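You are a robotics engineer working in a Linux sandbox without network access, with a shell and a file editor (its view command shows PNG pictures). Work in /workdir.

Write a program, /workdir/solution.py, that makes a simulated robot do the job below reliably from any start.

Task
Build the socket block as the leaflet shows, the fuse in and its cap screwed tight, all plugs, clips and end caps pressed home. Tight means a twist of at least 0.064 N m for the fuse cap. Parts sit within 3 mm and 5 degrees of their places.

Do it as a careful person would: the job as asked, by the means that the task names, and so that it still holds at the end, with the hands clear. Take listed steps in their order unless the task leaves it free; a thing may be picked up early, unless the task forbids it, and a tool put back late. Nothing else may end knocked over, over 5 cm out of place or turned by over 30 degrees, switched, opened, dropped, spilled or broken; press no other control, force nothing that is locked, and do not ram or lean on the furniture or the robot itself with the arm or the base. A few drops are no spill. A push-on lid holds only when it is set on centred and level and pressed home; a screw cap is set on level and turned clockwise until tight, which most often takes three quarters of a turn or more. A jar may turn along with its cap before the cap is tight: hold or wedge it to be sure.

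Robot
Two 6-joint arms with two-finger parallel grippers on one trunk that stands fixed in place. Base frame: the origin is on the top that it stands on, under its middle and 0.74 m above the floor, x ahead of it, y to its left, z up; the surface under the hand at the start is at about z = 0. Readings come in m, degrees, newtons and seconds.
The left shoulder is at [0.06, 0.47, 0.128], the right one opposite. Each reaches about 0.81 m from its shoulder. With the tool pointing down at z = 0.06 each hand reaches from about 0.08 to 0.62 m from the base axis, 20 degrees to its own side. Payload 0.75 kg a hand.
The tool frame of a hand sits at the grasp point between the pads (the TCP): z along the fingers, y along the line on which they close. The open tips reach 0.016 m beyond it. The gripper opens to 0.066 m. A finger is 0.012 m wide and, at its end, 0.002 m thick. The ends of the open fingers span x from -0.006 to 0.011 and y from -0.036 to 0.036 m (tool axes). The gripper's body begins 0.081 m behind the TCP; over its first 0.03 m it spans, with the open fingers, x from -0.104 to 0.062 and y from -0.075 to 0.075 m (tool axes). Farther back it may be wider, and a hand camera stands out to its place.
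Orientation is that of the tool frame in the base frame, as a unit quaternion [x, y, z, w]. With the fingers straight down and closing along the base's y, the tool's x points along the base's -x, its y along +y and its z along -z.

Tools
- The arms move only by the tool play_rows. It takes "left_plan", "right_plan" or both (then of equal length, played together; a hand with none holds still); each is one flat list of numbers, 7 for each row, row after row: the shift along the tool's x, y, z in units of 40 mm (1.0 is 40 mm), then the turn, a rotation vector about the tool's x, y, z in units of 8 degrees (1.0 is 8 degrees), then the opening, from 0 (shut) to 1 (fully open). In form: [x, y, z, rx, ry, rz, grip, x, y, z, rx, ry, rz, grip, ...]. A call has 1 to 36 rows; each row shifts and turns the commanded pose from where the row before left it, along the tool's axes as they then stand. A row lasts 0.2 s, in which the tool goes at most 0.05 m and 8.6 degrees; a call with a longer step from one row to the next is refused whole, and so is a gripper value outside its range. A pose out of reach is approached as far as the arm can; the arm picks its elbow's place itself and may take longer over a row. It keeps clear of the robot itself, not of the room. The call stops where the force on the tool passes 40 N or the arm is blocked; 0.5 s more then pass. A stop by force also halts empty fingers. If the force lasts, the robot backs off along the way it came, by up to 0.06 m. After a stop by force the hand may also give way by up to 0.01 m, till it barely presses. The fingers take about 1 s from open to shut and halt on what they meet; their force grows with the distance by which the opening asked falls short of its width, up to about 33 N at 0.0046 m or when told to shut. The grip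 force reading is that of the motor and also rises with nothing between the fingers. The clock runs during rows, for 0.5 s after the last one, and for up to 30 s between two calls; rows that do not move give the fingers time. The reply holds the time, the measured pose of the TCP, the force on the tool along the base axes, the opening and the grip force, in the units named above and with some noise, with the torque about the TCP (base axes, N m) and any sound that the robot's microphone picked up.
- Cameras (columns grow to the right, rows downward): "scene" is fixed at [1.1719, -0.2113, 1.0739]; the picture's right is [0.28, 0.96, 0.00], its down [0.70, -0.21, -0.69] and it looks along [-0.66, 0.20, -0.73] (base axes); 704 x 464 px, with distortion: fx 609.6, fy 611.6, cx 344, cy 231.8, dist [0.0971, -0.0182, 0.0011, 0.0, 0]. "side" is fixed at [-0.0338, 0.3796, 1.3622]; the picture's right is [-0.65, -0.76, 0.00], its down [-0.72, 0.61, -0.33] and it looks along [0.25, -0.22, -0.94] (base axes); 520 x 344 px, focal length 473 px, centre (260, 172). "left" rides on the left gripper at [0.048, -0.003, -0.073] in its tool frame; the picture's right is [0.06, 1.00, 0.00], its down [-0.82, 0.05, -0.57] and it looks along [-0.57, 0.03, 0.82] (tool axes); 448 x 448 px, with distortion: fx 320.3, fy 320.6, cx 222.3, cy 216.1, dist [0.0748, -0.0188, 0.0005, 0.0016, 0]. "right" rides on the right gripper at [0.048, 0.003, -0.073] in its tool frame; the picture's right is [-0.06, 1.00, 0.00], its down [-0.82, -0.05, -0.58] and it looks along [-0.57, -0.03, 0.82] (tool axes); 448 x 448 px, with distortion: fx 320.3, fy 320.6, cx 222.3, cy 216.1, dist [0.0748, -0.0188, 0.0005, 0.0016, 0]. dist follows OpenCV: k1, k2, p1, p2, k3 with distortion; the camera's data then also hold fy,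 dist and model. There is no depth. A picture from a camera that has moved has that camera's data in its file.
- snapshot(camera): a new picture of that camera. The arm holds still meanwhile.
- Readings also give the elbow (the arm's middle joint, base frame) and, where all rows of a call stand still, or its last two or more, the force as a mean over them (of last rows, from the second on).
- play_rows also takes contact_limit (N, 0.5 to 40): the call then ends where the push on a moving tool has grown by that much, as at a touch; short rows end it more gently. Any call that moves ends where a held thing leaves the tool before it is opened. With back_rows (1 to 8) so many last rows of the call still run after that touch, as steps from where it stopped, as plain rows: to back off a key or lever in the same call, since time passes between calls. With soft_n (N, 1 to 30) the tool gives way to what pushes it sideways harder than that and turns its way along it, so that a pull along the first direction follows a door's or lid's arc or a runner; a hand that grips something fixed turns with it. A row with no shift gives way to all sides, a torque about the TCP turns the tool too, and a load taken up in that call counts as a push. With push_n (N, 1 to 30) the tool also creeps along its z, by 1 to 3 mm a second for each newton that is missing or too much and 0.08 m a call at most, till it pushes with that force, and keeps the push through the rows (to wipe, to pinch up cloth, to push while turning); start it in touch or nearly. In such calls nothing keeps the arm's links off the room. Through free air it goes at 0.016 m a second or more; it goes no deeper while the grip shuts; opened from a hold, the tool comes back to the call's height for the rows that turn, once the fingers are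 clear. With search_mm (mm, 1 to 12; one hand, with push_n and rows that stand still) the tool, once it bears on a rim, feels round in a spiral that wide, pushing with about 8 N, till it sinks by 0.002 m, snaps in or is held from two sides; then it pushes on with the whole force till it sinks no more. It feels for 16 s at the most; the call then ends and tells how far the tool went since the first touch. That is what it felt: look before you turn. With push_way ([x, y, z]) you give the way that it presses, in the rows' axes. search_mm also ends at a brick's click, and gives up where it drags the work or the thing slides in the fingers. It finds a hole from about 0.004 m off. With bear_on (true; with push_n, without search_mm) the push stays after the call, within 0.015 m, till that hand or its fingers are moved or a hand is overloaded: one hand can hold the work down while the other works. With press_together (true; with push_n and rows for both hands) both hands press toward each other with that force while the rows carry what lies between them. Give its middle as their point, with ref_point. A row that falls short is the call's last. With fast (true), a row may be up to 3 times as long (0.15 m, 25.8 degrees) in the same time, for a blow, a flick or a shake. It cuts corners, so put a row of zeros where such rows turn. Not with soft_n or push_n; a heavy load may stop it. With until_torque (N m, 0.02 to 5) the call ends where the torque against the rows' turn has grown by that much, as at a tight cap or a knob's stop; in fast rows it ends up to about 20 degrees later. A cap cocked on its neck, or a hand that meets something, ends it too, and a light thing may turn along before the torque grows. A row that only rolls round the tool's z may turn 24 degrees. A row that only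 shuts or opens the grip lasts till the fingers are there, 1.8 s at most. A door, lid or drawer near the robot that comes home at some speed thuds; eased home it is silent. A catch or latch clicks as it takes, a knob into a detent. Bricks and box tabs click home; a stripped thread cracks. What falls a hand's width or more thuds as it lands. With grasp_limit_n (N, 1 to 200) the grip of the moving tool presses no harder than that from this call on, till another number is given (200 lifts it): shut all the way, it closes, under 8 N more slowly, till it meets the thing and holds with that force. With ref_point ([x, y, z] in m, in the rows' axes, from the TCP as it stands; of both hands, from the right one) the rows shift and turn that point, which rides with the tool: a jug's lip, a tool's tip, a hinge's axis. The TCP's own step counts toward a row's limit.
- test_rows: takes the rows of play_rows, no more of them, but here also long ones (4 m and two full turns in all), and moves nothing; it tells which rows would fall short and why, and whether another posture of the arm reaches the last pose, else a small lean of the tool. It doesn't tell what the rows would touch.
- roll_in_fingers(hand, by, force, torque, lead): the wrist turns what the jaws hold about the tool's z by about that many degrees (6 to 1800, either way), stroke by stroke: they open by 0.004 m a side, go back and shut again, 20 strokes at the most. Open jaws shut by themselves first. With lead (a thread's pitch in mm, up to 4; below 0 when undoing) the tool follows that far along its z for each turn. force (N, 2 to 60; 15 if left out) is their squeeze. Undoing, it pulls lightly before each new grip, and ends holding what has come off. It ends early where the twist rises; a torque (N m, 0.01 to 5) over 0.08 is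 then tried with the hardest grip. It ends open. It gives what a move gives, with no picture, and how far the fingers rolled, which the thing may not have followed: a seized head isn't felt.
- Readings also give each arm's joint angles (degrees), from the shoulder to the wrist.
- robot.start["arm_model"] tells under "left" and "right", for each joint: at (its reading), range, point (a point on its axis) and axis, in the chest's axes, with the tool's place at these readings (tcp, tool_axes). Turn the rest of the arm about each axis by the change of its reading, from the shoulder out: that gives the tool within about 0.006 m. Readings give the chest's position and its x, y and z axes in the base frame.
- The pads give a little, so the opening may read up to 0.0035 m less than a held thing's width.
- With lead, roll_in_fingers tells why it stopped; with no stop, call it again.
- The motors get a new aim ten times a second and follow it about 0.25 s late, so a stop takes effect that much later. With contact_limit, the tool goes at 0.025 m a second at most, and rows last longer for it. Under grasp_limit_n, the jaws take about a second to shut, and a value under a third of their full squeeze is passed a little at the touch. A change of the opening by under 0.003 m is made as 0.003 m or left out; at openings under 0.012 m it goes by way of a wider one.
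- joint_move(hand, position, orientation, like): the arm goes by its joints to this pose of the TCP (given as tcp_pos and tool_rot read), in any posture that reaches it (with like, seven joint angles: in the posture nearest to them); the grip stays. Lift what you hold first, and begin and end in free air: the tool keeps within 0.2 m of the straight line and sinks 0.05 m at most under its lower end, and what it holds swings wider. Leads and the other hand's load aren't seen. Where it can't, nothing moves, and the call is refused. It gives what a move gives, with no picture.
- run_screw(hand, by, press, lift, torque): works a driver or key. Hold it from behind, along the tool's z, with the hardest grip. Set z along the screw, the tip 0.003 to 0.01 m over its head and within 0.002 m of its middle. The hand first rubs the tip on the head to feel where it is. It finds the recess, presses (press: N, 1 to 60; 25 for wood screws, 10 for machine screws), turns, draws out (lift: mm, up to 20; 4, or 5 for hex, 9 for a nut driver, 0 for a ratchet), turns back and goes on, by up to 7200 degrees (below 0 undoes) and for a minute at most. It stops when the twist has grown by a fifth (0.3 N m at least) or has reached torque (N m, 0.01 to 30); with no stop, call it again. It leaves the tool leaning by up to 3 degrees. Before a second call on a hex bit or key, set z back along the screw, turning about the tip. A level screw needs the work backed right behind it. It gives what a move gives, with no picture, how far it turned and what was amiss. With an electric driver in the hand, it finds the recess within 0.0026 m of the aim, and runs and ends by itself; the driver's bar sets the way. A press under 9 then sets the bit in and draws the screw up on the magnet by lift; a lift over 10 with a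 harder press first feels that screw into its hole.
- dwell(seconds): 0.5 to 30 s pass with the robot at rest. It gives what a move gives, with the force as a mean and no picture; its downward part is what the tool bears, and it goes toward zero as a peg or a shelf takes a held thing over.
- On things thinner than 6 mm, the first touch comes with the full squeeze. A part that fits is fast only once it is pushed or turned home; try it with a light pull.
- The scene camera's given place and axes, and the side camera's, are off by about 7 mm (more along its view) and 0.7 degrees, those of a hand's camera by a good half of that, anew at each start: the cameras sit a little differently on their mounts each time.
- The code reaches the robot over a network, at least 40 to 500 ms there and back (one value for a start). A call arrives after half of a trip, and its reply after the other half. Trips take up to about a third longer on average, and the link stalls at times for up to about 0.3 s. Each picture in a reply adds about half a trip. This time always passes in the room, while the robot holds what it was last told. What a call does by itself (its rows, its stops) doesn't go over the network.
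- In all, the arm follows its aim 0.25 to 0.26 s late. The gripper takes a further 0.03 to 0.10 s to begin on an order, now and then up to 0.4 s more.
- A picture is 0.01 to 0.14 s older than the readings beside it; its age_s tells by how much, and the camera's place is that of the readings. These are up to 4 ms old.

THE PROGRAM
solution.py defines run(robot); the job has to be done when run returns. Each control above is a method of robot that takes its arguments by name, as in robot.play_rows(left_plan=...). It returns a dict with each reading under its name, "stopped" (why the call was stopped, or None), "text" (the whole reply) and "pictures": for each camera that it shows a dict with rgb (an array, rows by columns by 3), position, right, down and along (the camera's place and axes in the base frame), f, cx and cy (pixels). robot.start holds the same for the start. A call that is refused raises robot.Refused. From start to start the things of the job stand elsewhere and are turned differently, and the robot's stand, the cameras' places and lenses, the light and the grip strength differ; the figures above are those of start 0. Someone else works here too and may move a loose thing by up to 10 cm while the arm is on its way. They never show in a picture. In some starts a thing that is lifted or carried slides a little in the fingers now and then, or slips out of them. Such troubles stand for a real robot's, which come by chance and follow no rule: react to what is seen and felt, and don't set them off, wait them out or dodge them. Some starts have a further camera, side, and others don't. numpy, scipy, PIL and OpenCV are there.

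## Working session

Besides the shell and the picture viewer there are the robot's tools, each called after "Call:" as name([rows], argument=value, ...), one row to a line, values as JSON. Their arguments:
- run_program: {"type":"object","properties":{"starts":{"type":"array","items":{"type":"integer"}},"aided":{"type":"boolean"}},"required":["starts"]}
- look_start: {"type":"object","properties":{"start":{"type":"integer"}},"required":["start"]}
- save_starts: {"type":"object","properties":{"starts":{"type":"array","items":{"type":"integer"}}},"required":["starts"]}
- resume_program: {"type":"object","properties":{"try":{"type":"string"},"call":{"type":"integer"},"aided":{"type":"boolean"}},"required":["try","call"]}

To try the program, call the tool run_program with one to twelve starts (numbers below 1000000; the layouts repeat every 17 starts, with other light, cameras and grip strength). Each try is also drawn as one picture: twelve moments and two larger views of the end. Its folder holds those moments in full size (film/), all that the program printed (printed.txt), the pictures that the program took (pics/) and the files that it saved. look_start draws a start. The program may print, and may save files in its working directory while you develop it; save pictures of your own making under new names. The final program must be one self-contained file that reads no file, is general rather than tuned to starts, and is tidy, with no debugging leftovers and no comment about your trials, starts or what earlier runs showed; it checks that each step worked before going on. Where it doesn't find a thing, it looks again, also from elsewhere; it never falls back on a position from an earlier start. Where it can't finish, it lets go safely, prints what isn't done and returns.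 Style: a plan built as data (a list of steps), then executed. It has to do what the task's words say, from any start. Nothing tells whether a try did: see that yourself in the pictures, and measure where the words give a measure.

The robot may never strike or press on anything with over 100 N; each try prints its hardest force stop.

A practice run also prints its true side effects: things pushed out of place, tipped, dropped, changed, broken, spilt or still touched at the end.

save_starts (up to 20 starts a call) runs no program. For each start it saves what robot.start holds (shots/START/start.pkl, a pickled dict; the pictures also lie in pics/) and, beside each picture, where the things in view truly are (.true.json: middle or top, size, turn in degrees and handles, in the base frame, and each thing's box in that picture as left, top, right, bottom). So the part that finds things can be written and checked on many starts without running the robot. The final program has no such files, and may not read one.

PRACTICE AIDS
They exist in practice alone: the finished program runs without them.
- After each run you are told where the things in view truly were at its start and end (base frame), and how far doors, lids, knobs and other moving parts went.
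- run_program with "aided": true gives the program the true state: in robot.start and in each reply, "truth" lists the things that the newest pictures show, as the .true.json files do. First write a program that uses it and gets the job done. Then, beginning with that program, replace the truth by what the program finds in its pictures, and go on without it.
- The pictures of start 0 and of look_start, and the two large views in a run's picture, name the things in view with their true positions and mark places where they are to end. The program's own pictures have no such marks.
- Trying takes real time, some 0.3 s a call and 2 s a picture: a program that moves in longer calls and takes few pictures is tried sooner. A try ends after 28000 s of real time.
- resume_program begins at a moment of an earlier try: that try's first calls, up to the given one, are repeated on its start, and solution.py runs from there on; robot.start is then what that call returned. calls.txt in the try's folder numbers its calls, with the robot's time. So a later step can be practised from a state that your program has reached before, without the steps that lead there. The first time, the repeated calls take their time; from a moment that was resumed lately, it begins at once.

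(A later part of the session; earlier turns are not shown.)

```bash
cd /workdir; cat src/d_view.py src/e_calib.py src/f_arm.py
```

```text
# ---------------------------------------------------------------- pictures and fitting

class View:
    """One picture, its lens, and the best estimate of its camera's pose."""

    def __init__(self, picture):
        self.image = cv2.GaussianBlur(np.asarray(picture["rgb"]).astype(np.float32), (0, 0), 0.6)
        self.height, self.width = self.image.shape[:2]
        self.f = np.array([picture["f"], picture.get("fy", picture["f"])], float)
        self.centre = np.array([picture["cx"], picture["cy"]], float)
        self.dist = np.array(picture.get("dist", np.zeros(5)), float)
        u, _, vt = np.linalg.svd(np.c_[picture["right"], picture["down"], picture["along"]])
        self.read = pose(u @ vt, 1000 * np.array(picture["position"], float))
        self.pose = self.read
        self.free = np.zeros((self.height, self.width), np.uint8)
        self.free[3:-3, 3:-3] = 1
        self.cache, self.blockers = {}, []

    def project(self, points, camera=None):
        """Pixels and depths of points."""
        camera = self.pose if camera is None else camera
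        local = (points - camera[:3, 3]) @ camera[:3, :3]
        depth = np.maximum(local[..., 2], 1.0)
        x, y = local[..., 0] / depth, local[..., 1] / depth
        k1, k2, p1, p2 = self.dist[:4]
        r2 = np.minimum(x * x + y * y, 1.5)
        k = 1 + r2 * (k1 + k2 * r2)
        xy = np.clip(x * y, -1, 1)
        u = x * k + 2 * p1 * xy + p2 * (r2 + 2 * np.minimum(x * x, 1.5))
        v = y * k + 2 * p2 * xy + p1 * (r2 + 2 * np.minimum(y * y, 1.5))
        return np.stack([u, v], -1) * self.f + self.centre, depth

    def rays(self, pixels):
        K = np.array([[self.f[0], 0, self.centre[0]], [0, self.f[1], self.centre[1]], [0, 0, 1]])
        flat = cv2.undistortPoints(np.asarray(pixels, float).reshape(-1, 1, 2), K, self.dist)[:, 0]
        return np.c_[flat, np.ones(len(flat))] @ self.pose[:3, :3].T

    def at_height(self, pixels, z):
        d = self.rays(pixels)
        return self.pose[:3, 3] + d * ((z - self.pose[2, 3]) / np.minimum(d[:, 2], -1e-3))[:, None]

    def shows(self, pixels):
        """Which pixels lie in the picture and clear of the fingers."""
        u = np.clip(np.round(pixels[..., 0]), 0, self.width - 1).astype(int)
        v = np.clip(np.round(pixels[..., 1]), 0, self.height - 1).astype(int)
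        return self.free[v, u] > 0

    def mask_fingers(self, mount, width):
        outline = np.array([(8, 0, 16), (8, 2, 16), (13.6, 14, -12), (15, 80, -12), (-40, 80, -50), (-27.5, 7, -55), (-1.9, 0, 16)])
        for side in (-1, 1):
            points = (outline + (0, width / 2, 0)) * (1, side, 1)
            dense = np.concatenate([np.linspace(a, b, 8) for a, b in zip(points, np.roll(points, -1, 0))])
            polygon = np.round(self.project(dense, mount)[0]).astype(np.int32)
            cv2.fillPoly(self.free, [polygon], 0)
            cv2.polylines(self.free, [polygon], True, 0, 7)

    def sample(self, pixels, image=None):
        pixels = np.asarray(pixels, np.float32)
        flat = pixels.reshape(-1, 2)
        rows = -(-len(flat) // 512)
        padded = np.zeros((rows * 512, 2), np.float32)
        padded[:len(flat)] = flat
        out = cv2.remap(self.image if image is None else image, padded.reshape(rows, 512, 2), None,
                        cv2.INTER_LINEAR, borderMode=cv2.BORDER_REPLICATE)
        return out.reshape(rows * 512, -1)[:len(flat)].reshape(pixels.shape[:-1] + out.shape[2:])


class Trace:
    """The edge points of one body that a view should show, and the picture's edges that go with them."""

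    def __init__(self, view, camera, shape, T, blockers=()):
        eye = camera[:3, 3]
        local, weight, outward = shape.facing(apply(inv(T), eye))
        points = apply(T, local)
        pixels, depth = view.project(points, camera)
        keep = np.flatnonzero((weight > 0) & (depth > 20) & view.shows(pixels))
        keep = keep[~hidden(points[keep], eye, [(shape, T), *blockers, *view.blockers])]
        along = view.project(points[keep] + 0.1 * shape.t[keep] @ T[:3, :3].T, camera)[0] - pixels[keep]
        size = np.linalg.norm(along, axis=1) * 10 * shape.length[keep]
        self.view, self.index, self.local, self.pixels = view, keep, local[keep], pixels[keep]
        self.along = unit(along)
        self.normal = self.along[:, ::-1] * (1, -1)
        self.weight = weight[keep] * np.minimum(size / 5, 1.5)
        outer = view.project(points[keep] + 0.1 * outward[keep] @ T[:3, :3].T, camera)[0] - self.pixels
        self.outline = outward[keep].any(1)
        self.normal[(outer * self.normal).sum(1) < 0] *= -1
        self.offset = self.strength = np.zeros(len(keep))

    def search(self, span):
        """Finds the likeliest edge within span pixels along each point's normal."""
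        if not len(self.index):
            return self
        steps = np.arange(-span - 2, span + 3, dtype=float)
        line = self.pixels[:, None, :] + steps[None, :, None] * self.normal[:, None, :]
        taps = line[:, :, None, :] + np.array([-1.6, 0, 1.6])[:, None] * self.along[:, None, None, :]
        profile = self.view.sample(taps).mean(2)
        slope = np.linalg.norm(profile[:, 2:] - profile[:, :-2], axis=2)
        contrast = slope / (profile[:, 1:-1].mean(2) + 60) * self.view.shows(line[:, 1:-1])
        mid, before, after = slope[:, 1:-1], slope[:, :-2], slope[:, 2:]
        peak = (mid >= before) & (mid > after) & (contrast[:, 1:-1] > 0.03)
        merit = np.minimum(contrast[:, 1:-1], 0.3) ** 0.6 * np.exp(-0.5 * (steps[2:-2] / (0.6 * span)) ** 2) * peak
        rows, best = np.arange(len(merit)), merit.argmax(1)
        a, b, c = before[rows, best], mid[rows, best], after[rows, best]
        self.offset = steps[2:-2][best] + np.clip(0.5 * (a - c) / np.minimum(a - 2 * b + c, -1e-6), -0.5, 0.5)
        self.strength = np.clip(contrast[rows, best + 1] / 0.12, 0, 1) * peak[rows, best]
        return self

    def equations(self, camera, T):
        """Misses in pixels, and their change with a step of the body and with one of the camera."""
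        points = apply(T, self.local)
        pixels, depth = self.view.project(points, camera)
        miss = ((pixels - self.pixels) * self.normal).sum(1) - self.offset
        flat = (pixels - self.view.centre) / self.view.f
        g = np.c_[self.normal, -(self.normal * flat).sum(1)] * (self.view.f[0] / depth)[:, None] @ camera[:3, :3].T
        by_body = np.c_[g, np.radians(np.cross(points - T[:3, 3], g))]
        by_camera = -np.c_[g, np.radians(np.cross(points - camera[:3, 3], g))]
        return miss, by_body, by_camera

    def support(self, tolerance=1.2):
        """The length of edge that the picture confirms, in points of weight one."""
        return float((self.weight * np.minimum(1, 2 * self.strength) * np.exp(-0.5 * (self.offset / tolerance) ** 2)).sum())


def spread(*sigmas):
    return np.diag(np.square(np.array(sigmas, float)))


def carried(cov, source, target):
    """The covariance of a step about the point source, as one about the point target."""
    M = np.eye(6)
    M[:3, 3:] = np.radians(np.cross(np.eye(3), target - source)).T
    return M @ cov @ M.T


class Node:
    """A pose that a fit may change: it starts at its prior, and without a covariance it is fixed."""

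    def __init__(self, T, cov=None, prior=None):
        self.T, self.cov = T, cov
        self.prior = T if prior is None else prior
        self.info = None if cov is None else np.linalg.inv(cov)
        self.support = self.expected = 0.0

    @property
    def share(self):
        return self.support / max(self.expected, 1.0)


def fit(terms, spans=(8, 5, 3, 2), blockers=()):
    """Lays the edges of bodies on those in pictures. A term is (view, camera node, shape, body node)."""
    nodes = list({id(n): n for term in terms for n in (term[1], term[3]) if n.info is not None}.values())
    slot = {id(n): slice(6 * i, 6 * i + 6) for i, n in enumerate(nodes)}
    H = np.eye(6 * len(nodes))
    for span in (*spans, None):
        traces = []
        for view, camera, shape, body in terms:
            others = [(s, b.T) for v, _, s, b in terms if v is view and s is not shape]
            traces.append(Trace(view, camera.T, shape, body.T, [*others, *blockers]).search(span or 3))
        for scale in (0.7, 0.4, 0.3) if span and nodes else ():
            H, b = np.zeros_like(H), np.zeros(len(H))
            for node in nodes:
                s = slot[id(node)]
                H[s, s] += node.info
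                b[s] += node.info @ gap(node.prior, node.T)
            for trace, (_, camera, _, body) in zip(traces, terms):
                miss, by_body, by_camera = trace.equations(camera.T, body.T)
                w = trace.weight * trace.strength / (1 + (miss / (scale * span)) ** 2) ** 2 / (0.6 + 0.1 * span * span)
                moving = [(slot[id(n)], J) for n, J in ((body, by_body), (camera, by_camera)) if id(n) in slot]
                for s, J in moving:
                    b[s] -= J.T @ (w * miss)
                    for s2, J2 in moving:
                        H[s, s2] += (J.T * w) @ J2
            step = np.linalg.solve(H, b)
            for node in nodes:
                node.T = moved(node.T, step[slot[id(node)]])
    cov = np.linalg.inv(H)
    for node in {id(n): n for term in terms for n in (term[1], term[3])}.values():
        mine = [t for t, term in zip(traces, terms) if node is term[1] or node is term[3]]
        node.support, node.expected = sum(t.support() for t in mine), sum(t.weight.sum() for t in mine)
        if id(node) in slot:
            node.cov = cov[slot[id(node)], slot[id(node)]]
    return traces


def edge_maps(view):
    """Edge contrast of the picture in eight directions, widened for a coarse search."""
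    if "edges" not in view.cache:
        image = cv2.GaussianBlur(view.image, (0, 0), 0.8)
        gx, gy = cv2.Sobel(image, -1, 1, 0) / 4, cv2.Sobel(image, -1, 0, 1) / 4
        xx, xy, yy = (gx * gx).sum(2), (gx * gy).sum(2), (gy * gy).sum(2)
        contrast = np.minimum(np.sqrt(xx + yy) / (image.mean(2) + 60), 0.2) / 0.2
        direction = np.arctan2(2 * xy, xx - yy)
        maps = []
        for k in range(8):
            layer = contrast * np.maximum(np.cos(direction - k * np.pi / 4), 0) ** 3 * view.free
            layer = cv2.GaussianBlur(cv2.dilate(layer.astype(np.float32), np.ones((3, 3))), (0, 0), 1.2)
            maps.append(layer - 0.7 * cv2.blur(layer, (25, 25)))
        view.cache["edges"] = np.array(maps) * view.free
    return view.cache["edges"]


def best_shifts(view, traces, radius, count=1):
    """The shifts in pixels that best lay the traces on the picture's edges, as (merit, shift)."""
    pixels, normal, weight = (np.concatenate([getattr(t, k) for t in traces]) for k in ("pixels", "normal", "weight"))
    if weight.sum() < 5:
        return []
    maps = np.pad(edge_maps(view), ((0, 0), (radius, radius), (radius, radius)))
    layer = np.round(np.arctan2(normal[:, 1], normal[:, 0]) * 8 / np.pi).astype(int) % 8
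    total = np.zeros((2 * radius + 1, 2 * radius + 1), np.float32)
    for (u, v), k, w in zip(np.round(pixels).astype(int), layer, weight):
        total += w * maps[k, v:v + 2 * radius + 1, u:u + 2 * radius + 1]
    out = []
    for _ in range(count):
        v, u = np.unravel_index(total.argmax(), total.shape)
        out.append((float(total[v, u] / weight.sum()), np.array([u - radius, v - radius], float)))
        cv2.circle(total, (int(u), int(v)), 6, -1e3, -1)
    return out


def find_camera(view, camera, cov, bodies, blockers=()):
    """The camera's pose from fixed bodies, searched widely round a guess."""
    guesses = []
    for roll, lift in itertools.product((-5, -2.5, 0, 2.5, 5), (-12, 0, 12)):
        trial = shift(z=lift) @ camera @ turn(EZ, roll)
        traces = [Trace(view, trial, s, T, [b for b in [*bodies, *blockers] if b[0] is not s]) for s, T in bodies]
        for merit, (du, dv) in best_shifts(view, traces, 60, 2):
            guesses.append((merit, trial @ pose(rotv(np.degrees([dv, -du, 0]) / (1.15 * view.f[0])))))
    best = Node(camera, cov)
    for _, guess in sorted(guesses, key=lambda g: -g[0])[:5]:
        node = Node(guess, cov, camera)
        fit([(view, node, s, Node(T)) for s, T in bodies], (10, 7, 5, 3), blockers)
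        if node.support > best.support:
            best = node
    return best


# ---------------------------------------------------------------- calibration

class Trouble(Exception):
    """A step did not go as planned."""


class Calibration:
    """A Kalman filter for the gap between what the arms read and where the cameras see them.

    Each arm has joint offsets, the give of its joints under load, a step of its tool and a step of its base.
    """
    SIGMAS = np.array([2.5] * 6 + [0, 0.1, 0.1, 0.3, 0.3, 0] + [1, 1, 1, 0.4, 0.4, 0.4] + [1.5, 1.5, 1.5, 0.3, 0.3, 0.3])
    NOISE = spread(0.25, 0.25, 0.25, 0.07, 0.07, 0.07)

    def __init__(self, base):
        self.base = base
        self.state = np.zeros((2, len(self.SIGMAS)))
        self.forget()

    def forget(self):
        """Keeps the estimate as a first guess, but no longer trusts it."""
        self.cov = np.diag(np.tile(self.SIGMAS, 2) ** 2)
        self.loosen(12, 1.0, 1.0)

    def loosen(self, slide, twist, height=0.0):
        """Allows for a move of the board."""
        n = len(self.SIGMAS)
        common = np.zeros((2 * n, 6))
        common[n - 6:n] = common[-6:] = np.eye(6)
        self.cov += common @ spread(slide, slide, height, 0, 0, twist) @ common.T

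    def frames(self, x):
        return pose(rotv(x[21:]), x[18:21]) @ self.base, pose(rotv(x[15:18]), x[12:15])

    def place(self, arm, q, x=None):
        """Where the tool truly is at these joint readings."""
        x = self.state[arm.index] if x is None else x
        base, tool = self.frames(x)
        return base @ arm.chain.forward(q + x[:6] + x[6:12] * arm.chain.loads(q))[0] @ tool

    def solve(self, arm, T):
        """The joint readings at which the tool truly is at T."""
        x = self.state[arm.index]
        base, tool = self.frames(x)
        q = arm.chain.inverse(inv(base) @ T @ inv(tool)) - x[:6]
        return q - x[6:12] * arm.chain.loads(q - x[6:12] * arm.chain.loads(q))

    def camera(self, arm, q):
        """The camera's expected pose as a node, and how that changes with the state."""
        x = self.state[arm.index]
        T = self.place(arm, q) @ arm.mount
        H = np.zeros((6,) + self.state.shape)
        for k, step in enumerate(0.01 * np.eye(len(x))):
            H[:, arm.index, k] = 100 * gap(self.place(arm, q, x + step) @ arm.mount, T)
        H = H.reshape(6, -1)
        return Node(T, H @ self.cov @ H.T + self.NOISE), H

    def learn(self, node, H):
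        """Takes in a camera's node after it was fitted to its picture."""
        gain = self.cov @ H.T @ node.info
        self.state += (gain @ gap(node.T, node.prior)).reshape(self.state.shape)
        self.cov -= gain @ (inv(node.info) - node.cov) @ gain.T


def finger_edges(side):
    edges = Shape(1.0)
    outline = [(13.6, 14 * side, -12), (8, 2 * side, 16)], [(8, 0, 16), (-1.9, 0, 16)], [(-1.9, 0, 16), (-20.3, 5.05 * side, -35)]
    for a, b in outline:
        edges.edge(a, b, EX - EZ)
    return edges.done()


def find_mount(view, given, width):
    """The hand camera's true place on its gripper, from the outline of the open fingers."""
    fingers = [(finger_edges(side), Node(shift(0, side * width / 2))) for side in (-1, 1)]
    cov = spread(4, 3, 5, 0.25, 0.25, 0.25)
    dark = copy.copy(view)
    lit = np.repeat(view.image.max(2)[:, :, None] > 82, 3, 2)
    dark.image = cv2.GaussianBlur(200 * lit.astype(np.float32), (0, 0), 1.0)
    tries = [Node(shift(*offset) @ given, cov, given) for offset in itertools.product((-4, 0, 4), repeat=3)]
    for node in tries:
        fit([(dark, node, *finger) for finger in fingers], (20, 14, 10, 7, 4))
    node = Node(max(tries, key=lambda n: n.support).T, cov, given)
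    fit([(view, node, *finger) for finger in fingers], (4, 3, 2, 2))
    return node


def find_base(view):
    """The base frame's pose in the board's frame, from the scene camera's picture."""
    guesses = []
    for x, y, yaw in itertools.product(range(250, 400, 45), range(-120, 200, 40), (-6, -3, 0, 3, 6)):
        camera = inv(shift(x, y) @ turn(EZ, yaw)) @ view.read
        traces = [Trace(view, camera, shape, np.eye(4)) for shape in (BOARD, RAIL)]
        for merit, offset in best_shifts(view, traces, 16):
            view.pose = camera
            middle = view.project(np.zeros((1, 3)))[0]
            guesses.append((merit, shift(*-view.at_height(middle + offset, 0)[0]) @ camera))
    tries = []
    for _, camera in sorted(guesses, key=lambda g: -g[0])[:8]:
        cov = carried(spread(20, 20, 1, 0.1, 0.1, 3), np.zeros(3), camera[:3, 3]) + spread(8, 8, 8, 0.7, 0.7, 0.7)
        tries.append(Node(camera, cov))
        fit([(view, tries[-1], shape, Node(np.eye(4))) for shape in (BOARD, RAIL)], (8, 6, 4, 3, 2))
    view.pose = max(tries, key=lambda n: n.support).T
    board = view.read @ inv(view.pose)
    x, y, _ = board[:3, 3]
    return inv(shift(x, y) @ turn(EZ, heading(board[:3, 0])))


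# ---------------------------------------------------------------- one arm

OPEN = 66.0


def read_pose(reply, hand):
    return pose(Rotation.from_quat(reply[hand + "_tool_rot"]).as_matrix(), 1000 * np.array(reply[hand + "_tcp_pos"], float))


class Arm:
    """Drives one arm in joint space, against the play that friction gives each joint."""
    PLAY = np.array([0.12, 0.7, 0.4, 0.13, 0.2, 0.13])
    PLAY_PER_LOAD = np.array([0, 0.05, 0, 0, 0, 0])
    SAG, SAG_PER_LOAD = np.array([0, 1.0, 0, 0, 0, 0]), np.array([0, -0.22, 0, 0, 0, 0])
    STIFFNESS = np.array([0.75, 4.6, 3.96, 0.175, 0.65, 0.18])
    WAIST = 76.2

    def __init__(self, robot, hand, calibration):
        start = robot.start
        self.robot, self.hand, self.calibration = robot, hand, calibration
        self.index, self.side = HANDS.index(hand), 1 if hand == "left" else -1
        self.chain = Chain(start["arm_model"][hand], pose(np.array(start["chest axes"], float).T,
                                                          1000 * np.array(start["chest position"], float)))
        self.limits = self.chain.limits + (6, -6)
        self.limits[0], self.limits[2, 0], self.limits[4, 0] = (2 - self.WAIST, self.WAIST - 2), 14, 14
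        self.sounds, self.partner = "", None
        self.note(start)
        self.command, self.opening = self.reading, OPEN
        self.centre, self.slack = np.zeros(6), self.PLAY
        view = View(start["pictures"][hand])
        self.given_mount = inv(self.reading) @ view.read
        self.mount = find_mount(view, self.given_mount, self.width).T
        self.held = None
        self.parked = self.adrift = False

    def take(self, reply):
        self.note(reply)
        self.partner.note(reply)

    def note(self, reply):
        self.reply = reply
        self.sounds += str(reply.get("heard") or "")
        self.reading = read_pose(reply, self.hand)
        self.q = self.chain.inverse(self.reading)
        self.width = 1000 * reply[self.hand + "_width"]

    @property
    def tool(self):
        return self.place(self.q)

    @property
    def load(self):
        """The pose of the part in the hand."""
        return self.tool @ inv(self.held.grasp)

    def place(self, q):
        return self.calibration.place(self, q)

    def solve(self, T):
        """The joint readings for a true pose of the tool; NaN where the arm cannot take it."""
        q = self.calibration.solve(self, T)
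        inside = ((q > self.limits[:, 0]) & (q < self.limits[:, 1])).all(-1)
        return np.where(inside[..., None], q, np.nan)

    def offset(self, q, way):
        """How far the joints' aim must lie from q for them to get there going this way."""
        loads = self.chain.loads(q)
        return self.centre + self.SAG + self.SAG_PER_LOAD * loads + way * (self.slack + self.PLAY_PER_LOAD * np.abs(loads))

    def send(self, commands, **options):
        """Plays commanded poses, one row each; returns why the robot stopped, or None."""
        rows, poses, last = [], [], self.command
        for T in commands:
            step = gap(T, last)
            count = max(1, int(np.ceil(max(norm(step[:3]) / 48, norm(step[3:]) / 8.3))))
            for goal in [moved(last, step * (k + 1) / count) for k in range(count)]:
                local = inv(last) @ goal
                rows.append([*local[:3, 3] / 40, *logv(local) / 8, self.opening / OPEN])
                poses.append(goal)
                last = goal
        for k in range(0, len(rows), 36):
            plan = [float(v) for row in rows[k:k + 36] for v in row]
            self.take(self.robot.play_rows(**{self.hand + "_plan": plan}, **options))
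            self.command = poses[k:k + 36][-1]
            stopped = self.reply["stopped"] or next((key for key in self.reply if "out of reach" in key), None)
            if stopped:
                log("STOPPED", self.hand, stopped)
                self.lose_aim()
                return stopped
        return None

    def lose_aim(self):
        """Notes that the robot has changed its aim by itself."""
        self.command, self.adrift, self.centre = self.reading, True, np.zeros(6)

    def regain_aim(self):
        """Tells the robot its aim outright; for free air only."""
        T = self.chain.forward(self.q + self.offset(self.q, 0))[0]
        with contextlib.suppress(self.robot.Refused):
            self.take(self.robot.joint_move(hand=self.hand, position=(T[:3, 3] / 1000).tolist(), like=self.reply[self.hand + "_joint angles"],
                                            orientation=Rotation.from_matrix(T[:3, :3]).as_quat().tolist()))
            self.command, self.adrift = T, False

    def follow(self, path, still=0, force=None):
        """Takes the joints along a path, pressing with a force in newtons if one is given.

        After a move through free air the joints' offsets are measured anew.
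        """
        commands, anchor = [], self.q
        for q in path:
            anchor = np.clip(anchor, q - 0.12, q + 0.12)
            way = (q - anchor) / 0.12
            aim = q + self.offset(q, way) + (0 if force is None else self.lead(q, force))
            aim[0] = np.clip(aim[0], -self.WAIST, self.WAIST)
            commands.append(self.chain.forward(aim)[0])
        self.parked = False
        stopped = self.send(commands + commands[-1:] * still)
        note(way=way, force=force, goal=path[-1])
        if force is None and not stopped:
            error = np.clip(path[-1] - self.q, -1, 1)
            self.centre = np.clip(0.95 * self.centre + 0.6 * error, -1.3, 1.3)
            self.slack = np.clip(self.slack + 0.06 * way * error, 0.5 * self.PLAY, 2 * self.PLAY)
        return stopped

    def lead(self, q, force):
        """How far the joints' aim must lie ahead of them for the tool to press with this force."""
        local = self.calibration.base[:3, :3].T @ force
        return np.degrees(self.chain.jacobian(q)[:3].T @ local) / 1000 / self.STIFFNESS

    def grip(self, opening, **options):
        self.opening = float(np.clip(opening, 12.5, OPEN)) if opening else 0.0
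        self.send([self.command], **options)

    def spaced(self, stops, pace=40.0, twist=8.0):
        """Joint angles along straight joint moves through the stops, at most pace apart."""
        path = []
        for a, b in zip(stops, stops[1:]):
            T = self.chain.forward(np.linspace(a, b, 7))[0]
            steps = np.array([gap(B, A) for A, B in zip(T, T[1:])])
            count = 6 * max(np.linalg.norm(steps[:, :3], axis=1).max() / pace, np.linalg.norm(steps[:, 3:], axis=1).max() / twist)
            path += list(np.linspace(a, b, int(count) + 2)[1:])

    def line(self, T, pace=10.0):
        """Joint angles along a straight move of the tool, as far as the arm reaches."""
        start = self.tool
        step = gap(T, start)
        count = int(max(norm(step[:3]) / pace, norm(step[3:]) / 5)) + 1
        path = self.calibration.solve(self, np.array([moved(start, step * (k + 1) / count) for k in range(count)]))
        path = path[np.cumsum(~(path[:, 2] > 8)) == 0]
        return path if len(path) else np.array([self.q])

    def settle(self, T, tolerance=0.6, tries=5, slack=(1, 1, 1)):
        """Brings the tool onto T by small corrections, unless something holds it back; slack widens the tolerance by axis."""
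        before = np.inf
        for k in range(tries):
            error = gap(T, self.tool)
            if max(norm(error[:3] / slack), 0.5 * norm(error[3:])) < tolerance * (1 + 0.15 * k):
                break
            if k > 1 and norm(error[:3]) > max(2.5, 0.8 * before) and error[:3] @ last[:3] > 0.8 * before ** 2:
                log("  BLOCKED", self.hand, error, self.reply[self.hand + "_ft_force"])
                self.centre = np.zeros(6)
                self.relax()
                return False
            before, last = norm(error[:3]), error
            self.follow(self.line(T, 40))
        return True

    def relax(self):
        self.follow([self.q], force=np.zeros(3))

    def solids(self, q=None):
        """The gripper and the forearm as obstacles."""
        q = self.q if q is None else q
        T = self.place(q)
        base = self.calibration.frames(self.calibration.state[self.index])[0]
        points = apply(base, self.chain.forward(q)[1])
        out = [solid.at(T) for solid in make_gripper(round(self.width))]
        for a, b in ((points[1], points[2]), (points[2], points[4])):
            out.append(Solid(corners((-45, -45, -40), (45, 45, norm(b - a) + 30))).at(pose(axes(b - a, np.cross(EZ, b - a)), a)))
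        return out

    def snap(self):
        """A picture from the hand camera, with the fingers masked, and the joint readings that go with it."""
        view = View(self.robot.snapshot(camera=self.hand)["pictures"][self.hand])
        view.blockers = [] if self.partner.parked else [(Hand(self.partner.width), self.partner.tool)]
        view.arm, view.q, view.opening = self, self.chain.inverse(view.read @ inv(self.given_mount)), self.width
        view.mask_fingers(self.mount, self.width)
        self.q = view.q
        return view
```

```bash
cd /workdir; cat src/g_find.py src/h_cell.py
```

```text
# ---------------------------------------------------------------- finding parts

# A tint is (log red/green, log blue/green, log brightness) in a picture that is balanced on the board's wood.
# A colour runs through three tints, from shade to glare, with a spread in hue and one in brightness.
COLOURS = {
    "table": ((-0.1, -0.12, 4.8), (-0.1, -0.11, 5.1), (-0.1, -0.11, 5.25), 0.03, 0.12),
    "board": ((0.24, -0.31, 4.5), (0.23, -0.32, 4.84), (0.22, -0.32, 4.95), 0.03, 0.12),
    "pine": ((0.27, -0.49, 4.12), (0.19, -0.39, 5.08), (0.13, -0.28, 5.3), 0.03, 0.12),
    "metal": ((0.03, -0.05, 4.7), (0, 0, 5.4), (-0.06, 0.09, 5.66), 0.03, 0.12),
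    "seam": ((-0.1, -0.11, 4.9), (0.2, -0.3, 4.8), (0.02, -0.04, 5.3), 0.04, 0.25),
    "black": ((0.19, -0.24, 3.56), (0, 0, 4.17), (0.02, -0.02, 4.54), 0.035, 0.2),
    "grey": ((0.07, -0.09, 4.14), (0.02, -0.04, 4.7), (-0.01, 0, 5.12), 0.03, 0.12),
    "white": ((0.08, -0.12, 4.86), (0.01, -0.04, 5.4), (-0.02, 0, 5.55), 0.03, 0.12),
    "cream": ((0.11, -0.24, 4.71), (0.04, -0.14, 5.35), (0.02, -0.1, 5.45), 0.03, 0.2),
    "red": ((1.01, -0.38, 4.04), (0.89, -0.11, 4.8), (0.35, -0.05, 5.11), 0.05, 0.15),
    "blue": ((-0.16, 0.28, 3.99), (-0.42, 0.43, 4.77), (-0.09, 0.18, 5.05), 0.035, 0.17),
    "green": ((-0.38, -0.49, 3.94), (-0.48, -0.36, 4.74), (-0.17, -0.17, 5.1), 0.04, 0.13),
    "yellow": ((0.22, -1.58, 4.69), (0.17, -1.12, 4.96), (0.14, -0.7, 5.16), 0.035, 0.25),
    "orange": ((0.74, -1.17, 3.86), (0.54, -0.65, 4.49), (0.42, -0.43, 4.9), 0.045, 0.3),
    "purple": ((0.31, 0.18, 4.2), (0.35, 0.52, 4.3), (0.24, 0.47, 4.9), 0.035, 0.16),
    "pink": ((0.56, 0, 4.5), (0.6, 0.13, 4.75), (0.42, 0.16, 5.3), 0.035, 0.14),
    "teal": ((-0.8, -0.08, 4.2), (-0.7, 0, 4.8), (-0.35, -0.01, 5.05), 0.04, 0.16),
}
GROUNDS = ("table", "board", "pine", "metal", "seam")
SEAM, CLUTTER = 4, 5
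BINS = np.array([(-1.5, 0.03, 100), (-1.8, 0.03, 90), (2.8, 0.14, 21)])


def tints(rgb):
    rgb = rgb + 8
    return np.log(np.stack([rgb[..., 0] / rgb[..., 1], rgb[..., 2] / rgb[..., 1], rgb.mean(-1)], -1))


@functools.lru_cache(maxsize=None)
def density(colour):
    """How likely each bin is for a colour."""
    grid = np.stack(np.meshgrid(*(lo + step * (np.arange(n) + 0.5) for lo, step, n in BINS), indexing="ij"), -1).reshape(-1, 3)
    shade, plain, glare, hue, brightness = COLOURS[colour]
    sigmas, total = np.array([hue, hue, brightness]), 0
    for mean in [*np.linspace(shade, plain, 5), *np.linspace(plain, glare, 5)]:
        d2 = (((grid - mean) / sigmas) ** 2).sum(1)
        total = total + (1 + d2 / 8) ** -5.5 + 0.015 * (1 + d2 / 48) ** -5.5
    return (0.1 * total / sigmas.prod()).astype(np.float32)


@functools.lru_cache(maxsize=None)
def evidence_table(colour):
    """From -1 to 1 for each ground and bin: how much a pixel speaks for a part of this colour."""
    own = density(colour)
    rest = 0.15 * np.max([density(c) for c in COLOURS if c != colour and c not in GROUNDS], axis=0) + 1.0
    table, board, pine, metal, seam = (density(ground) for ground in GROUNDS)
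    rows = []
    for behind in (table, board + 0.1 * pine, pine + 0.1 * board, metal, seam + 0.3 * (table + board + pine)):
        rows.append((own - 2 * behind - 0.4 * rest) / (own + 2 * behind + rest))
    return np.array(rows + [np.minimum(rows[0], 0.2) * 0.5])


def silhouette(view, solid, mask, value):
    """Paints a solid's outline into the mask."""
    points = solid.points
    if norm(solid.hi - solid.lo) > 120:
        points = np.concatenate([np.linspace(a, b, 12) for a, b in itertools.combinations(points, 2)])
    pixels, depth = view.project(points)
    pixels = pixels[depth > 12]
    if len(pixels) > 2:
        cv2.fillConvexPoly(mask, cv2.convexHull(np.round(np.clip(pixels, -2000, 2000) * 4).astype(np.int32)), value, cv2.LINE_8, 2)


def paint(view, rail, clutter, white):
    """Notes for each pixel what lies behind it on the bare bench, and its balanced colour; returns the balance."""
    ground = np.full((view.height, view.width), CLUTTER, np.uint8)
    for kind, solids in ((0, [TABLE]), (1, BOARD.solids[:1]), (2, BOARD.solids[1:]), (3, [s.at(rail) for s in RAIL.solids]), (CLUTTER, clutter)):
        for solid in solids:
            silhouette(view, solid, ground, kind)
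    sample = view.image[::4, ::4][((ground == 1) & (view.free > 0))[::4, ::4]]
    if len(sample):
        ratios = np.log((sample[:, :2] + 8) / (sample[:, 1:] + 8))
        sample = sample[((ratios > 0.03) & (ratios < 0.7)).all(1)]
    if len(sample) > 60:
        wood = np.median(sample, axis=0)
        share = 1.0 if white is None else len(sample) / (len(sample) + 1500)
        white = wood if white is None else wood ** share * white ** (1 - share)
    if white is not None:
        index = np.clip((tints(view.image * np.float32((150, 118, 84) / white)) - BINS[:, 0]) / BINS[:, 1], 0, BINS[:, 2] - 1).astype(int)
        view.bins = np.ravel_multi_index(tuple(np.moveaxis(index, -1, 0)), tuple(BINS[:, 2].astype(int))).astype(np.int32)
    view.ground = np.where((cv2.morphologyEx(ground, cv2.MORPH_GRADIENT, np.ones((3, 3))) > 0) & (ground != CLUTTER), SEAM, ground)
    return white


class Evidence:
    """What a view says of one colour, leaving out what known bodies explain."""

    def __init__(self, view, colour, known=()):
        self.view = view
        self.open = view.free.copy()
        for shape, T in (*known, *view.blockers):
            for solid in shape.solids:
                silhouette(view, solid.at(T), self.open, 0)
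        raw = evidence_table(colour)[view.ground, view.bins]
        self.map = np.where(self.open > 0, raw, 0).astype(np.float32)
        self.outline = copy.copy(view)
        self.outline.image = cv2.GaussianBlur(np.repeat(100 * (1 + raw[:, :, None]), 3, 2).astype(np.float32), (0, 0), 1.0)

    def seen(self, point, radius):
        """The share of a ball round the point that the picture shows."""
        ring = point + radius * np.array([(0, 0, 0), (1, 0, 0), (-1, 0, 0), (0, 1, 0), (0, -1, 0)]) @ self.view.pose[:3, :3].T
        pixels, depth = self.view.project(ring)
        return float((self.view.shows(pixels) & (depth > 30)).mean())

    def cover(self, shape, T):
        """The sum of evidence within the body's outline, and the outline's area, in square millimetres."""
        mask = np.zeros(self.map.shape, np.uint8)
        for solid in shape.solids:
            silhouette(self.view, solid.at(T), mask, 1)
        scale = (self.view.project(T[:3, 3])[1] / self.view.f[0]) ** 2
        return scale * float(self.map[mask > 0].sum()), scale * float((mask & self.open).sum())


SEARCH = np.stack(np.meshgrid(np.arange(-280, 330, 4.0), np.arange(-540, 552, 4.0), (8, 18, 30, 46, 75), indexing="ij"), -1)


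def likely_spots(kind, evidences, count):
    """Places where several pictures agree on the part's colour, the strongest first."""
    total, weight = np.zeros(SEARCH.shape[:3], np.float32), np.zeros(SEARCH.shape[:3], np.float32)
    radius = 0.5 * np.sort(kind.half)[:2].mean()
    for e in evidences:
        if "search" not in e.view.cache:
            pixels, depth = e.view.project(SEARCH)
            index = np.flatnonzero(e.view.shows(pixels) & (depth > 50) & (depth < 480))
            e.view.cache["search"] = index, pixels.reshape(-1, 2)[index].astype(np.float32), float(np.median(np.r_[depth.ravel()[index], 300]))
        index, pixels, depth = e.view.cache["search"]
        if len(index):
            blurred = cv2.GaussianBlur(np.dstack([e.map, e.open.astype(np.float32)]), (0, 0), radius * e.view.f[0] / depth)
            values = e.view.sample(pixels, blurred)
            total.ravel()[index] += values[:, 0]
            weight.ravel()[index] += values[:, 1]
    merit = total / (weight + 1.0)
    flat, spots = merit.max(2), []
    for _ in range(count):
        i, j = np.unravel_index(flat.argmax(), flat.shape)
        if flat[i, j] < -0.05 + 0.15 * bool(spots):
            break
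        spots.append(SEARCH[i, j, merit[i, j].argmax()])
        cv2.circle(flat, (int(j), int(i)), int((kind.half.max() + 8) / 4), -1, -1)
    return spots


def clearest(evidences, point, radius, count):
    """The pictures that show a place best, from differing sides."""
    rated = [(e.seen(point, radius) ** 2 / norm(e.view.pose[:3, 3] - point), e, unit(e.view.pose[:3, 3] - point)) for e in evidences]
    rated, chosen = [r for r in rated if r[0] > 0.3 / 600], []
    while rated and len(chosen) < count:
        best = max(rated, key=lambda r: r[0] * min([1] + [0.3 + 2 * norm(r[2] - c[2]) for c in chosen]))
        chosen.append(best)
        rated = [r for r in rated if r is not best]
    return [c[1] for c in chosen]


@functools.lru_cache(maxsize=None)
def box_attitudes():
    """Orientations of a box that differ in outline, and which of them lie flat on a face."""
    ups = [(EX, True), (EY, True), (EZ, True)]
    for k in np.arange(40) + 0.5:
        z, a = k / 40, np.pi * (k * 0.618 % 1)
        ups.append((np.array([np.sqrt(1 - z * z) * np.cos(a), np.sqrt(1 - z * z) * np.sin(a), z]), False))
    for (a, b), tilt in itertools.product(itertools.permutations(np.eye(3), 2), (14, 30)):
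        ups.append((np.cos(np.radians(tilt)) * a + np.sin(np.radians(tilt)) * b, False))
    found = [(rot(EZ, yaw) @ axes(up, (0.3, 0.5, 0.8)).T, flat) for up, flat in ups for yaw in (range(0, 180, 10) if flat else range(0, 360, 20))]
    return np.array([f[0] for f in found]), np.array([f[1] for f in found])


def rough_poses(kind, evidences, spot, count):
    """Poses of the part's body near a spot whose outlines best cover its colour in the pictures."""
    turns, flat = box_attitudes()
    pitch = max(1.2, norm(kind.half) / 11)
    inner, outer = int(norm(kind.half) / pitch) + 1, 9
    cells = pitch * np.array(list(itertools.product(range(-inner, inner + 1), repeat=2)), np.float32)
    offsets = pitch * np.array(list(itertools.product(range(-5, 6), range(-5, 6), range(-5, 6))))
    total = np.zeros((len(turns), len(offsets)), np.float32)
    for e in evidences:
        frame = axes(spot - e.view.pose[:3, 3], EY)
        line = pitch * np.arange(-inner - outer, inner + outer + 1)
        plane = spot + line[:, None, None] * frame[:, 0] + line[None, :, None] * frame[:, 1]
        pixels, depth = e.view.project(plane)
        patch = e.view.sample(pixels, cv2.GaussianBlur(e.map, (0, 0), 0.4 * pitch * e.view.f[0] / depth.mean()))
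        windows = np.lib.stride_tricks.sliding_window_view(patch, (2 * inner + 1,) * 2).reshape(-1, len(cells))
        edges = (frame.T @ turns)[:, :2] * kind.half
        normals = np.stack([-edges[:, 1], edges[:, 0]], -1)
        widths = np.abs(normals @ edges).sum(2) + 1e-6
        inside = (np.abs((normals / widths[:, :, None]).astype(np.float32) @ cells.T) <= 1).all(1)
        i, j = np.clip(np.round(offsets @ frame[:, :2] / pitch).astype(int) + outer, 0, 2 * outer).T
        total += (inside.astype(np.float32) @ windows.T)[:, i * (2 * outer + 1) + j]
    lowest = spot[2] + offsets[:, 2] - (np.abs(turns[:, 2]) @ kind.half)[:, None]
    total = np.where(lowest > -pitch, total * np.where(flat, 1.04, 1.0)[:, None], -np.inf)
    merits, poses = total.max(1), []
    for k in np.argsort(-merits)[:150]:
        boxy = turns[k] * kind.half ** 2 @ turns[k].T
        if all(norm(boxy - other) > 0.12 * norm(kind.half) ** 2 * max(np.ptp(kind.half) / kind.half.max(), 0.1) for other, _ in poses):
            poses.append((boxy, pose(turns[k], spot + offsets[total[k].argmax()])))
        if len(poses) == count:
            break
    return [T for _, T in poses]


LOOSE, FLAT = spread(5, 5, 5, 10, 10, 10), spread(5, 5, 0.1, 0.1, 0.1, 10)


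def mark_contrast(kind, T, view, blockers):
    """How much brighter the bright points of the part's mark are than the dark ones, or 0 where they do not show."""
    points, eye = apply(T, kind.mark.reshape(-1, 3)), view.pose[:3, 3]
    pixels = view.project(points)[0]
    facing = unit(eye - points[0]) @ T[:3, 2] * np.sign(kind.mark[0, 0, 2])
    if facing < 0.3 or not view.shows(pixels).all() or hidden(points, eye, blockers).any():
        return 0.0
    mark, opposite = view.sample(pixels).reshape(2, -1).mean(1) + 8
    return float(np.clip(np.log(mark / opposite), -0.3, 0.3))


class Sighting:
    """A pose of a part, fitted to pictures and rated by them."""

    def __init__(self, kind, T, evidences, blockers, spans=(3, 2), cov=LOOSE):
        self.kind, self.node = kind, Node(T, cov)
        self.traces = fit([(e.view, Node(e.view.pose), kind.shape, self.node) for e in evidences], spans, blockers)
        self.T = self.node.T
        covers = np.array([e.cover(kind.shape, self.T) for e in evidences])
        self.fill = covers[:, 0].sum() / max(covers[:, 1].sum(), 1)
        self.edges = self.node.share
        self.quality = self.fill + 2 * self.edges
        self.merit = self.node.support - 0.4 * self.node.expected + 0.04 * covers[:, 0].sum()
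        if kind.mark is not None:
            self.merit += 60 * sum(mark_contrast(kind, self.T, e.view, blockers) for e in evidences)


def outlined(kind, T, evidences, blockers):
    """The pose at which the part's body best follows the border of its colour."""
    node = Node(T, LOOSE)
    fit([(e.outline, Node(e.view.pose), kind.hull, node) for e in evidences], (6, 4, 3), blockers)
    return node


def resting(kind, T):
    """The pose at which the part lies flat on the board or the table, if that is near T."""
    k = np.abs(T[2, :3]).argmax()
    up = T[:3, k] * np.sign(T[2, k])
    level = min((0.0, BOARD_TOP), key=lambda z: abs(z + kind.half[k] - T[2, 3]))
    if angle_between(up, EZ) < 12 and abs(level + kind.half[k] - T[2, 3]) < 4:
        return pose(rotv(unit(np.cross(up, EZ)) * angle_between(up, EZ)) @ T[:3, :3], (*T[:2, 3], level + kind.half[k]))
    return None


def refined(kind, T, evidences, blockers, spans=(3, 2)):
    """A sighting near T; one that lies flat is preferred where it explains the pictures as well."""
    free = Sighting(kind, T, evidences, blockers, spans)
    flat = resting(kind, free.T)
    if flat is not None:
        flat = Sighting(kind, flat, evidences, blockers, spans, FLAT)
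        if flat.merit > free.merit - 0.03 * free.node.expected:
            return flat
    return free


def identify(kind, T, evidences, blockers):
    """The likeliest way round that the part lies in this place; its lead over the next is noted."""
    turns = [R for R in kind.lookalikes if not kind.stands or R[2, 2] > 0 or abs(T[2, 2]) < 0.8]
    tries = [Sighting(kind, T @ pose(R), evidences, blockers, (4, 3) if np.abs(np.abs(R) @ kind.half - kind.half).max() > 1 else (3,))
             for R in turns]
    tries.sort(key=lambda s: -s.merit)
    best = refined(kind, tries[0].T, evidences, blockers)
    best.lead = min([tries[0].merit - s.merit for s in tries[1:] if not kind.agree(s.T, best.T)], default=100)
    return best


def examine(kind, evidences, spot, blockers):
    """The best sighting of a part near a spot."""
    chosen = clearest(evidences, spot, norm(kind.half), 5)
    if len(chosen) < 2:
        return None
    nodes = [outlined(kind, T, chosen, blockers) for T in rough_poses(kind, chosen, spot, 4)]
    best = max(nodes, key=lambda n: sum(e.cover(kind.hull, n.T)[0] for e in chosen) * (0.5 + n.share))
    return identify(kind, best.T, chosen, blockers)


def search(kind, views, known, near=None):
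    """The best sighting of a part that is none of the known bodies, or None."""
    evidences = [Evidence(view, kind.colour, known) for view in views]
    best = None
    for spot in likely_spots(kind, evidences, 4):
        found = examine(kind, evidences, spot, [*known, (BOARD, np.eye(4))])
        if found and (best is None or found.quality > best.quality):
            best = found
        if best and best.quality > 2.1:
            break
    return best


# ---------------------------------------------------------------- the work cell: seeing and moving

# Where the left camera looks (x, y) and which way it faces; the right one mirrors that.
SURVEY = ((180, 420, 150), (120, 180, 120), (-120, 180, 90), (0, 180, 60), (-60, 300, 0), (-120, 90, 0), (0, 420, -60),
          (180, 420, -90), (-120, 420, -90), (60, 150, -90), (120, 300, -180))
RAIL_PLAY = np.array([1.6, 1.4, 0.6])


@functools.lru_cache(maxsize=None)
def gripper_skin(width, sweep=0.0):
    """Points on the gripper, and the room that each needs beyond the fingertips'."""
    solids = make_gripper(width, sweep)
    spacings = (4, 13, 4, 13, 22, 18, 40)
    skins = [solid.skin(spacing) for solid, spacing in zip(solids, spacings)]
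    return np.concatenate(skins), np.concatenate([np.full(len(s), min(0.4 * (d - 4), 7)) for s, d in zip(skins, spacings)])


class Part:
    """One part of the kit: T is its pose where it rests, grasp the tool's pose in its frame while it is held."""

    def __init__(self, name):
        self.name, self.kind = name, KINDS[name]
        self.T = self.grasp = self.last = None
        self.placed, self.sure, self.failures = False, False, []

    @property
    def body(self):
        return self.kind.shape, self.T

    def solids(self, T=None):
        return [solid.at(self.T if T is None else T) for solid in self.kind.shape.solids]


class Cell:
    """Both arms, and what is known of the table."""

    def __init__(self, robot):
        self.robot = robot
        self.calibration = Calibration(find_base(View(robot.start["pictures"]["scene"])))
        self.arms = [Arm(robot, hand, self.calibration) for hand in HANDS]
        self.arms[0].partner, self.arms[1].partner = self.arms[::-1]
        self.rail = np.eye(4)
        self.parts = []
        self.white = dict.fromkeys(HANDS)
        self.clutter = make_surroundings() + [solid.at(self.calibration.base) for solid in make_robot_feet()]

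    def resting(self, but=()):
        return [part for part in self.parts if part.T is not None and part not in but]

    def obstacles(self, arm=None, but=()):
        """All that stands on the table, and the other arm if one is named."""
        solids = BOARD.solids + [solid.at(self.rail) for solid in RAIL.solids] + self.clutter
        return sum((part.solids() for part in self.resting(but)), solids + (arm.partner.solids() if arm else []))

    def bodies(self, but=()):
        """The parts, at rest or in a hand, as (shape, pose)."""
        held = [(arm.held.kind.shape, arm.load) for arm in self.arms if arm.held is not None and arm.held not in but]
        return [part.body for part in self.resting(but)] + held

    def room(self, arm, path, solids):
        """The clearance of the hand and its load at each of the joint angles."""
        points, pad = gripper_skin(round(max(arm.width, arm.opening)))
        if arm.held is not None:
            load = apply(inv(arm.held.grasp), arm.held.kind.skin)
            points, pad = np.r_[points, load], np.r_[pad, np.zeros(len(load))]
        return (clearance(apply(arm.place(path), points), solids) - pad).min(-1)

    def route(self, arm, goal):
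        """Stops of a free way from the arm's joints to the goal's, or None."""
        solids = self.obstacles(arm)
        ends = np.array([arm.q, goal])
        tools = arm.place(ends)
        wanted = np.minimum(self.room(arm, ends, solids) - 1, 14)
        options = [[]]
        for lift in (25, 60, 110, 170):
            height = tools[:, 2, 3].max() + lift
            a, b = (arm.solve(shift(z=height - T[2, 3]) @ T) for T in tools)
            options += [[a], [b], [a, b]]
        rest = self.rest(arm)
        backs = [arm.solve(T @ shift(z=-60)) for T in tools]
        options += [[backs[0]], [backs[1]], backs, [rest], [backs[0], rest], [rest, backs[1]], [backs[0], rest, backs[1]]]
        for vias in options:
            stops = [arm.q, *vias, goal]
            if not np.isnan(stops).any():
                path = arm.spaced(stops, 16, 7)
                away = np.linalg.norm(arm.place(path)[:, None, :3, 3] - tools[:, :3, 3], axis=2)
                if (self.room(arm, path, solids) > np.minimum((wanted + 0.15 * away).min(1), 14)).all():
                    return stops
        return None

    def travel(self, arm, goal, still=1):
        if arm.adrift:
            arm.regain_aim()
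        stops = self.route(arm, goal)
        if stops is None:
            raise Trouble(f"no free way for the {arm.hand} arm")
        if arm.follow(arm.spaced(stops), still):
            raise Trouble(f"the {arm.hand} arm met something")

    def rest(self, arm):
        return np.array([-22.0 * arm.side, -88, 80, 0, 98, 0])

    def park(self, arm):
        if not arm.parked:
            self.travel(arm, self.rest(arm), 0)
            arm.parked = True

    def register(self, view, guess=None, wide=False):
        """Fits the picture's camera to the board and the rail, from what the readings lead one to expect."""
        node, H = self.calibration.camera(view.arm, view.q)
        blockers = self.bodies()
        if wide:
            guess = find_camera(view, node.T, node.cov, [(BOARD, np.eye(4)), (RAIL, self.rail)], blockers).T
        node.T = node.T if guess is None else guess
        node.rail = Node(self.rail, spread(0.4, 0.4, 0.01, 0.01, 0.01, 0.12))
        fit([(view, node, BOARD, Node(np.eye(4))), (view, node, RAIL, node.rail)], (6, 4, 3, 2), blockers)
        error = gap(node.T, node.prior)
        node.surprise = float(np.sqrt(error @ node.info @ error))
        node.trusted = node.support > 25 and node.share > 0.45 and node.surprise < 6
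        return node, H

    def recapture(self, view):
        """Registers a picture on the guess that the board has been pushed; None if that does not explain it."""
        cov = self.calibration.cov.copy()
        self.calibration.loosen(8, 1.0)
        node, H = self.register(view, wide=True)
        log("recapture", node, gap(node.T, node.prior))
        if node.trusted and node.share > 0.6:
            return node, H
        self.calibration.cov = cov
        return None

    def locate(self, view, guess=None):
        """Sets the picture's camera pose, and learns from it."""
        node, H = self.register(view)
        if guess is not None:
            node = max(node, self.register(view, guess)[0], key=lambda n: n.support * n.trusted)
        elif node.expected > 150 and not node.trusted:
            node, H = self.recapture(view) or (node, H)
        if node.trusted:
            self.calibration.learn(node, H)
        if node.trusted and guess is None and node.rail.share > 0.5:
            x, y, yaw = np.clip(gap(node.rail.T, np.eye(4))[[0, 1, 5]], -RAIL_PLAY, RAIL_PLAY)
            self.rail = shift(x, y) @ turn(EZ, yaw)
        view.node, view.pose = node, node.T if node.trusted else node.prior
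        return view

    def develop(self, view):
        self.white[view.arm.hand] = paint(view, self.rail, self.clutter, self.white[view.arm.hand])
        return view

    def calibrate(self, views):
        """Finds the arms' errors from pictures of which no camera pose is known yet, the clearest first."""
        found = [(view, self.register(view, wide=True)[0]) for view in views]
        found.sort(key=lambda pair: -pair[1].share * min(pair[1].support, 300))
        for view, node in found:
            self.locate(view, node.T)
        for _ in range(2):
            self.calibration.forget()
            for view, _ in found:
                self.locate(view, view.pose)

    def sights(self, arm, point, distance, leans):
        """Joint angles that show the point above the fingertips, with the ways that the camera faces and the tool's leans."""
        ray = apply(arm.mount, distance * unit(np.array([0, -0.28, 1])))
        bearings, leans = np.array(list(itertools.product(range(-180, 180, 10), leans))).T
        T = np.tile(np.eye(4), (len(leans), 1, 1))
        T[:, :3, :3] = spins(2, bearings) @ spins(1, -leans) @ DOWN
        T[:, :3, 3] = point - T[:, :3, :3] @ ray
        q = arm.solve(T)
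        reached = ~np.isnan(q).any(1)
        return q[reached], bearings[reached], leans[reached]

    def look_from(self, arm, choices):
        """A picture from the first of these joint angles that is free."""
        solids = self.obstacles(arm)
        for q in choices:
            if self.room(arm, q, solids) > 14 and self.route(arm, q) is not None:
                self.travel(arm, q, 2)
                return arm.snap()
        raise Trouble(f"the {arm.hand} camera finds no place to look from")

    def look(self, arm, point, distance, bearing, lean=0):
        q, bearings, leans = self.sights(arm, np.asarray(point, float), distance, (0, 15, -15, 30))
        return self.look_from(arm, q[np.argsort(np.abs(wrap(bearings - bearing)) + 3 * np.abs(leans - lean))])

    def see(self, arm, point, distance, bearing):
        return self.develop(self.locate(self.look(arm, point, distance, bearing)))

    def survey(self):
        """Pictures of the whole table from both hands."""
        views = []
        for arm in self.arms:
            self.park(arm.partner)
            views += [self.look(arm, (x, y * arm.side, BOARD_TOP), 340, bearing * arm.side, -15) for x, y, bearing in SURVEY]
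            self.park(arm)
        self.calibrate(views)
        return [self.develop(view) for view in views]

    def find_all(self, parts, views):
        for part in parts:
            found = search(part.kind, views, self.bodies())
            part.T = found.T if found and found.quality > 1.3 else None
        for part in parts:
            if part.T is not None:
                known = self.bodies([part])
                evidences = clearest([Evidence(view, part.kind.colour, known) for view in views], part.T[:3, 3], norm(part.kind.half), 8)
                part.T = identify(part.kind, part.T, evidences, [*known, (BOARD, np.eye(4))]).T
```

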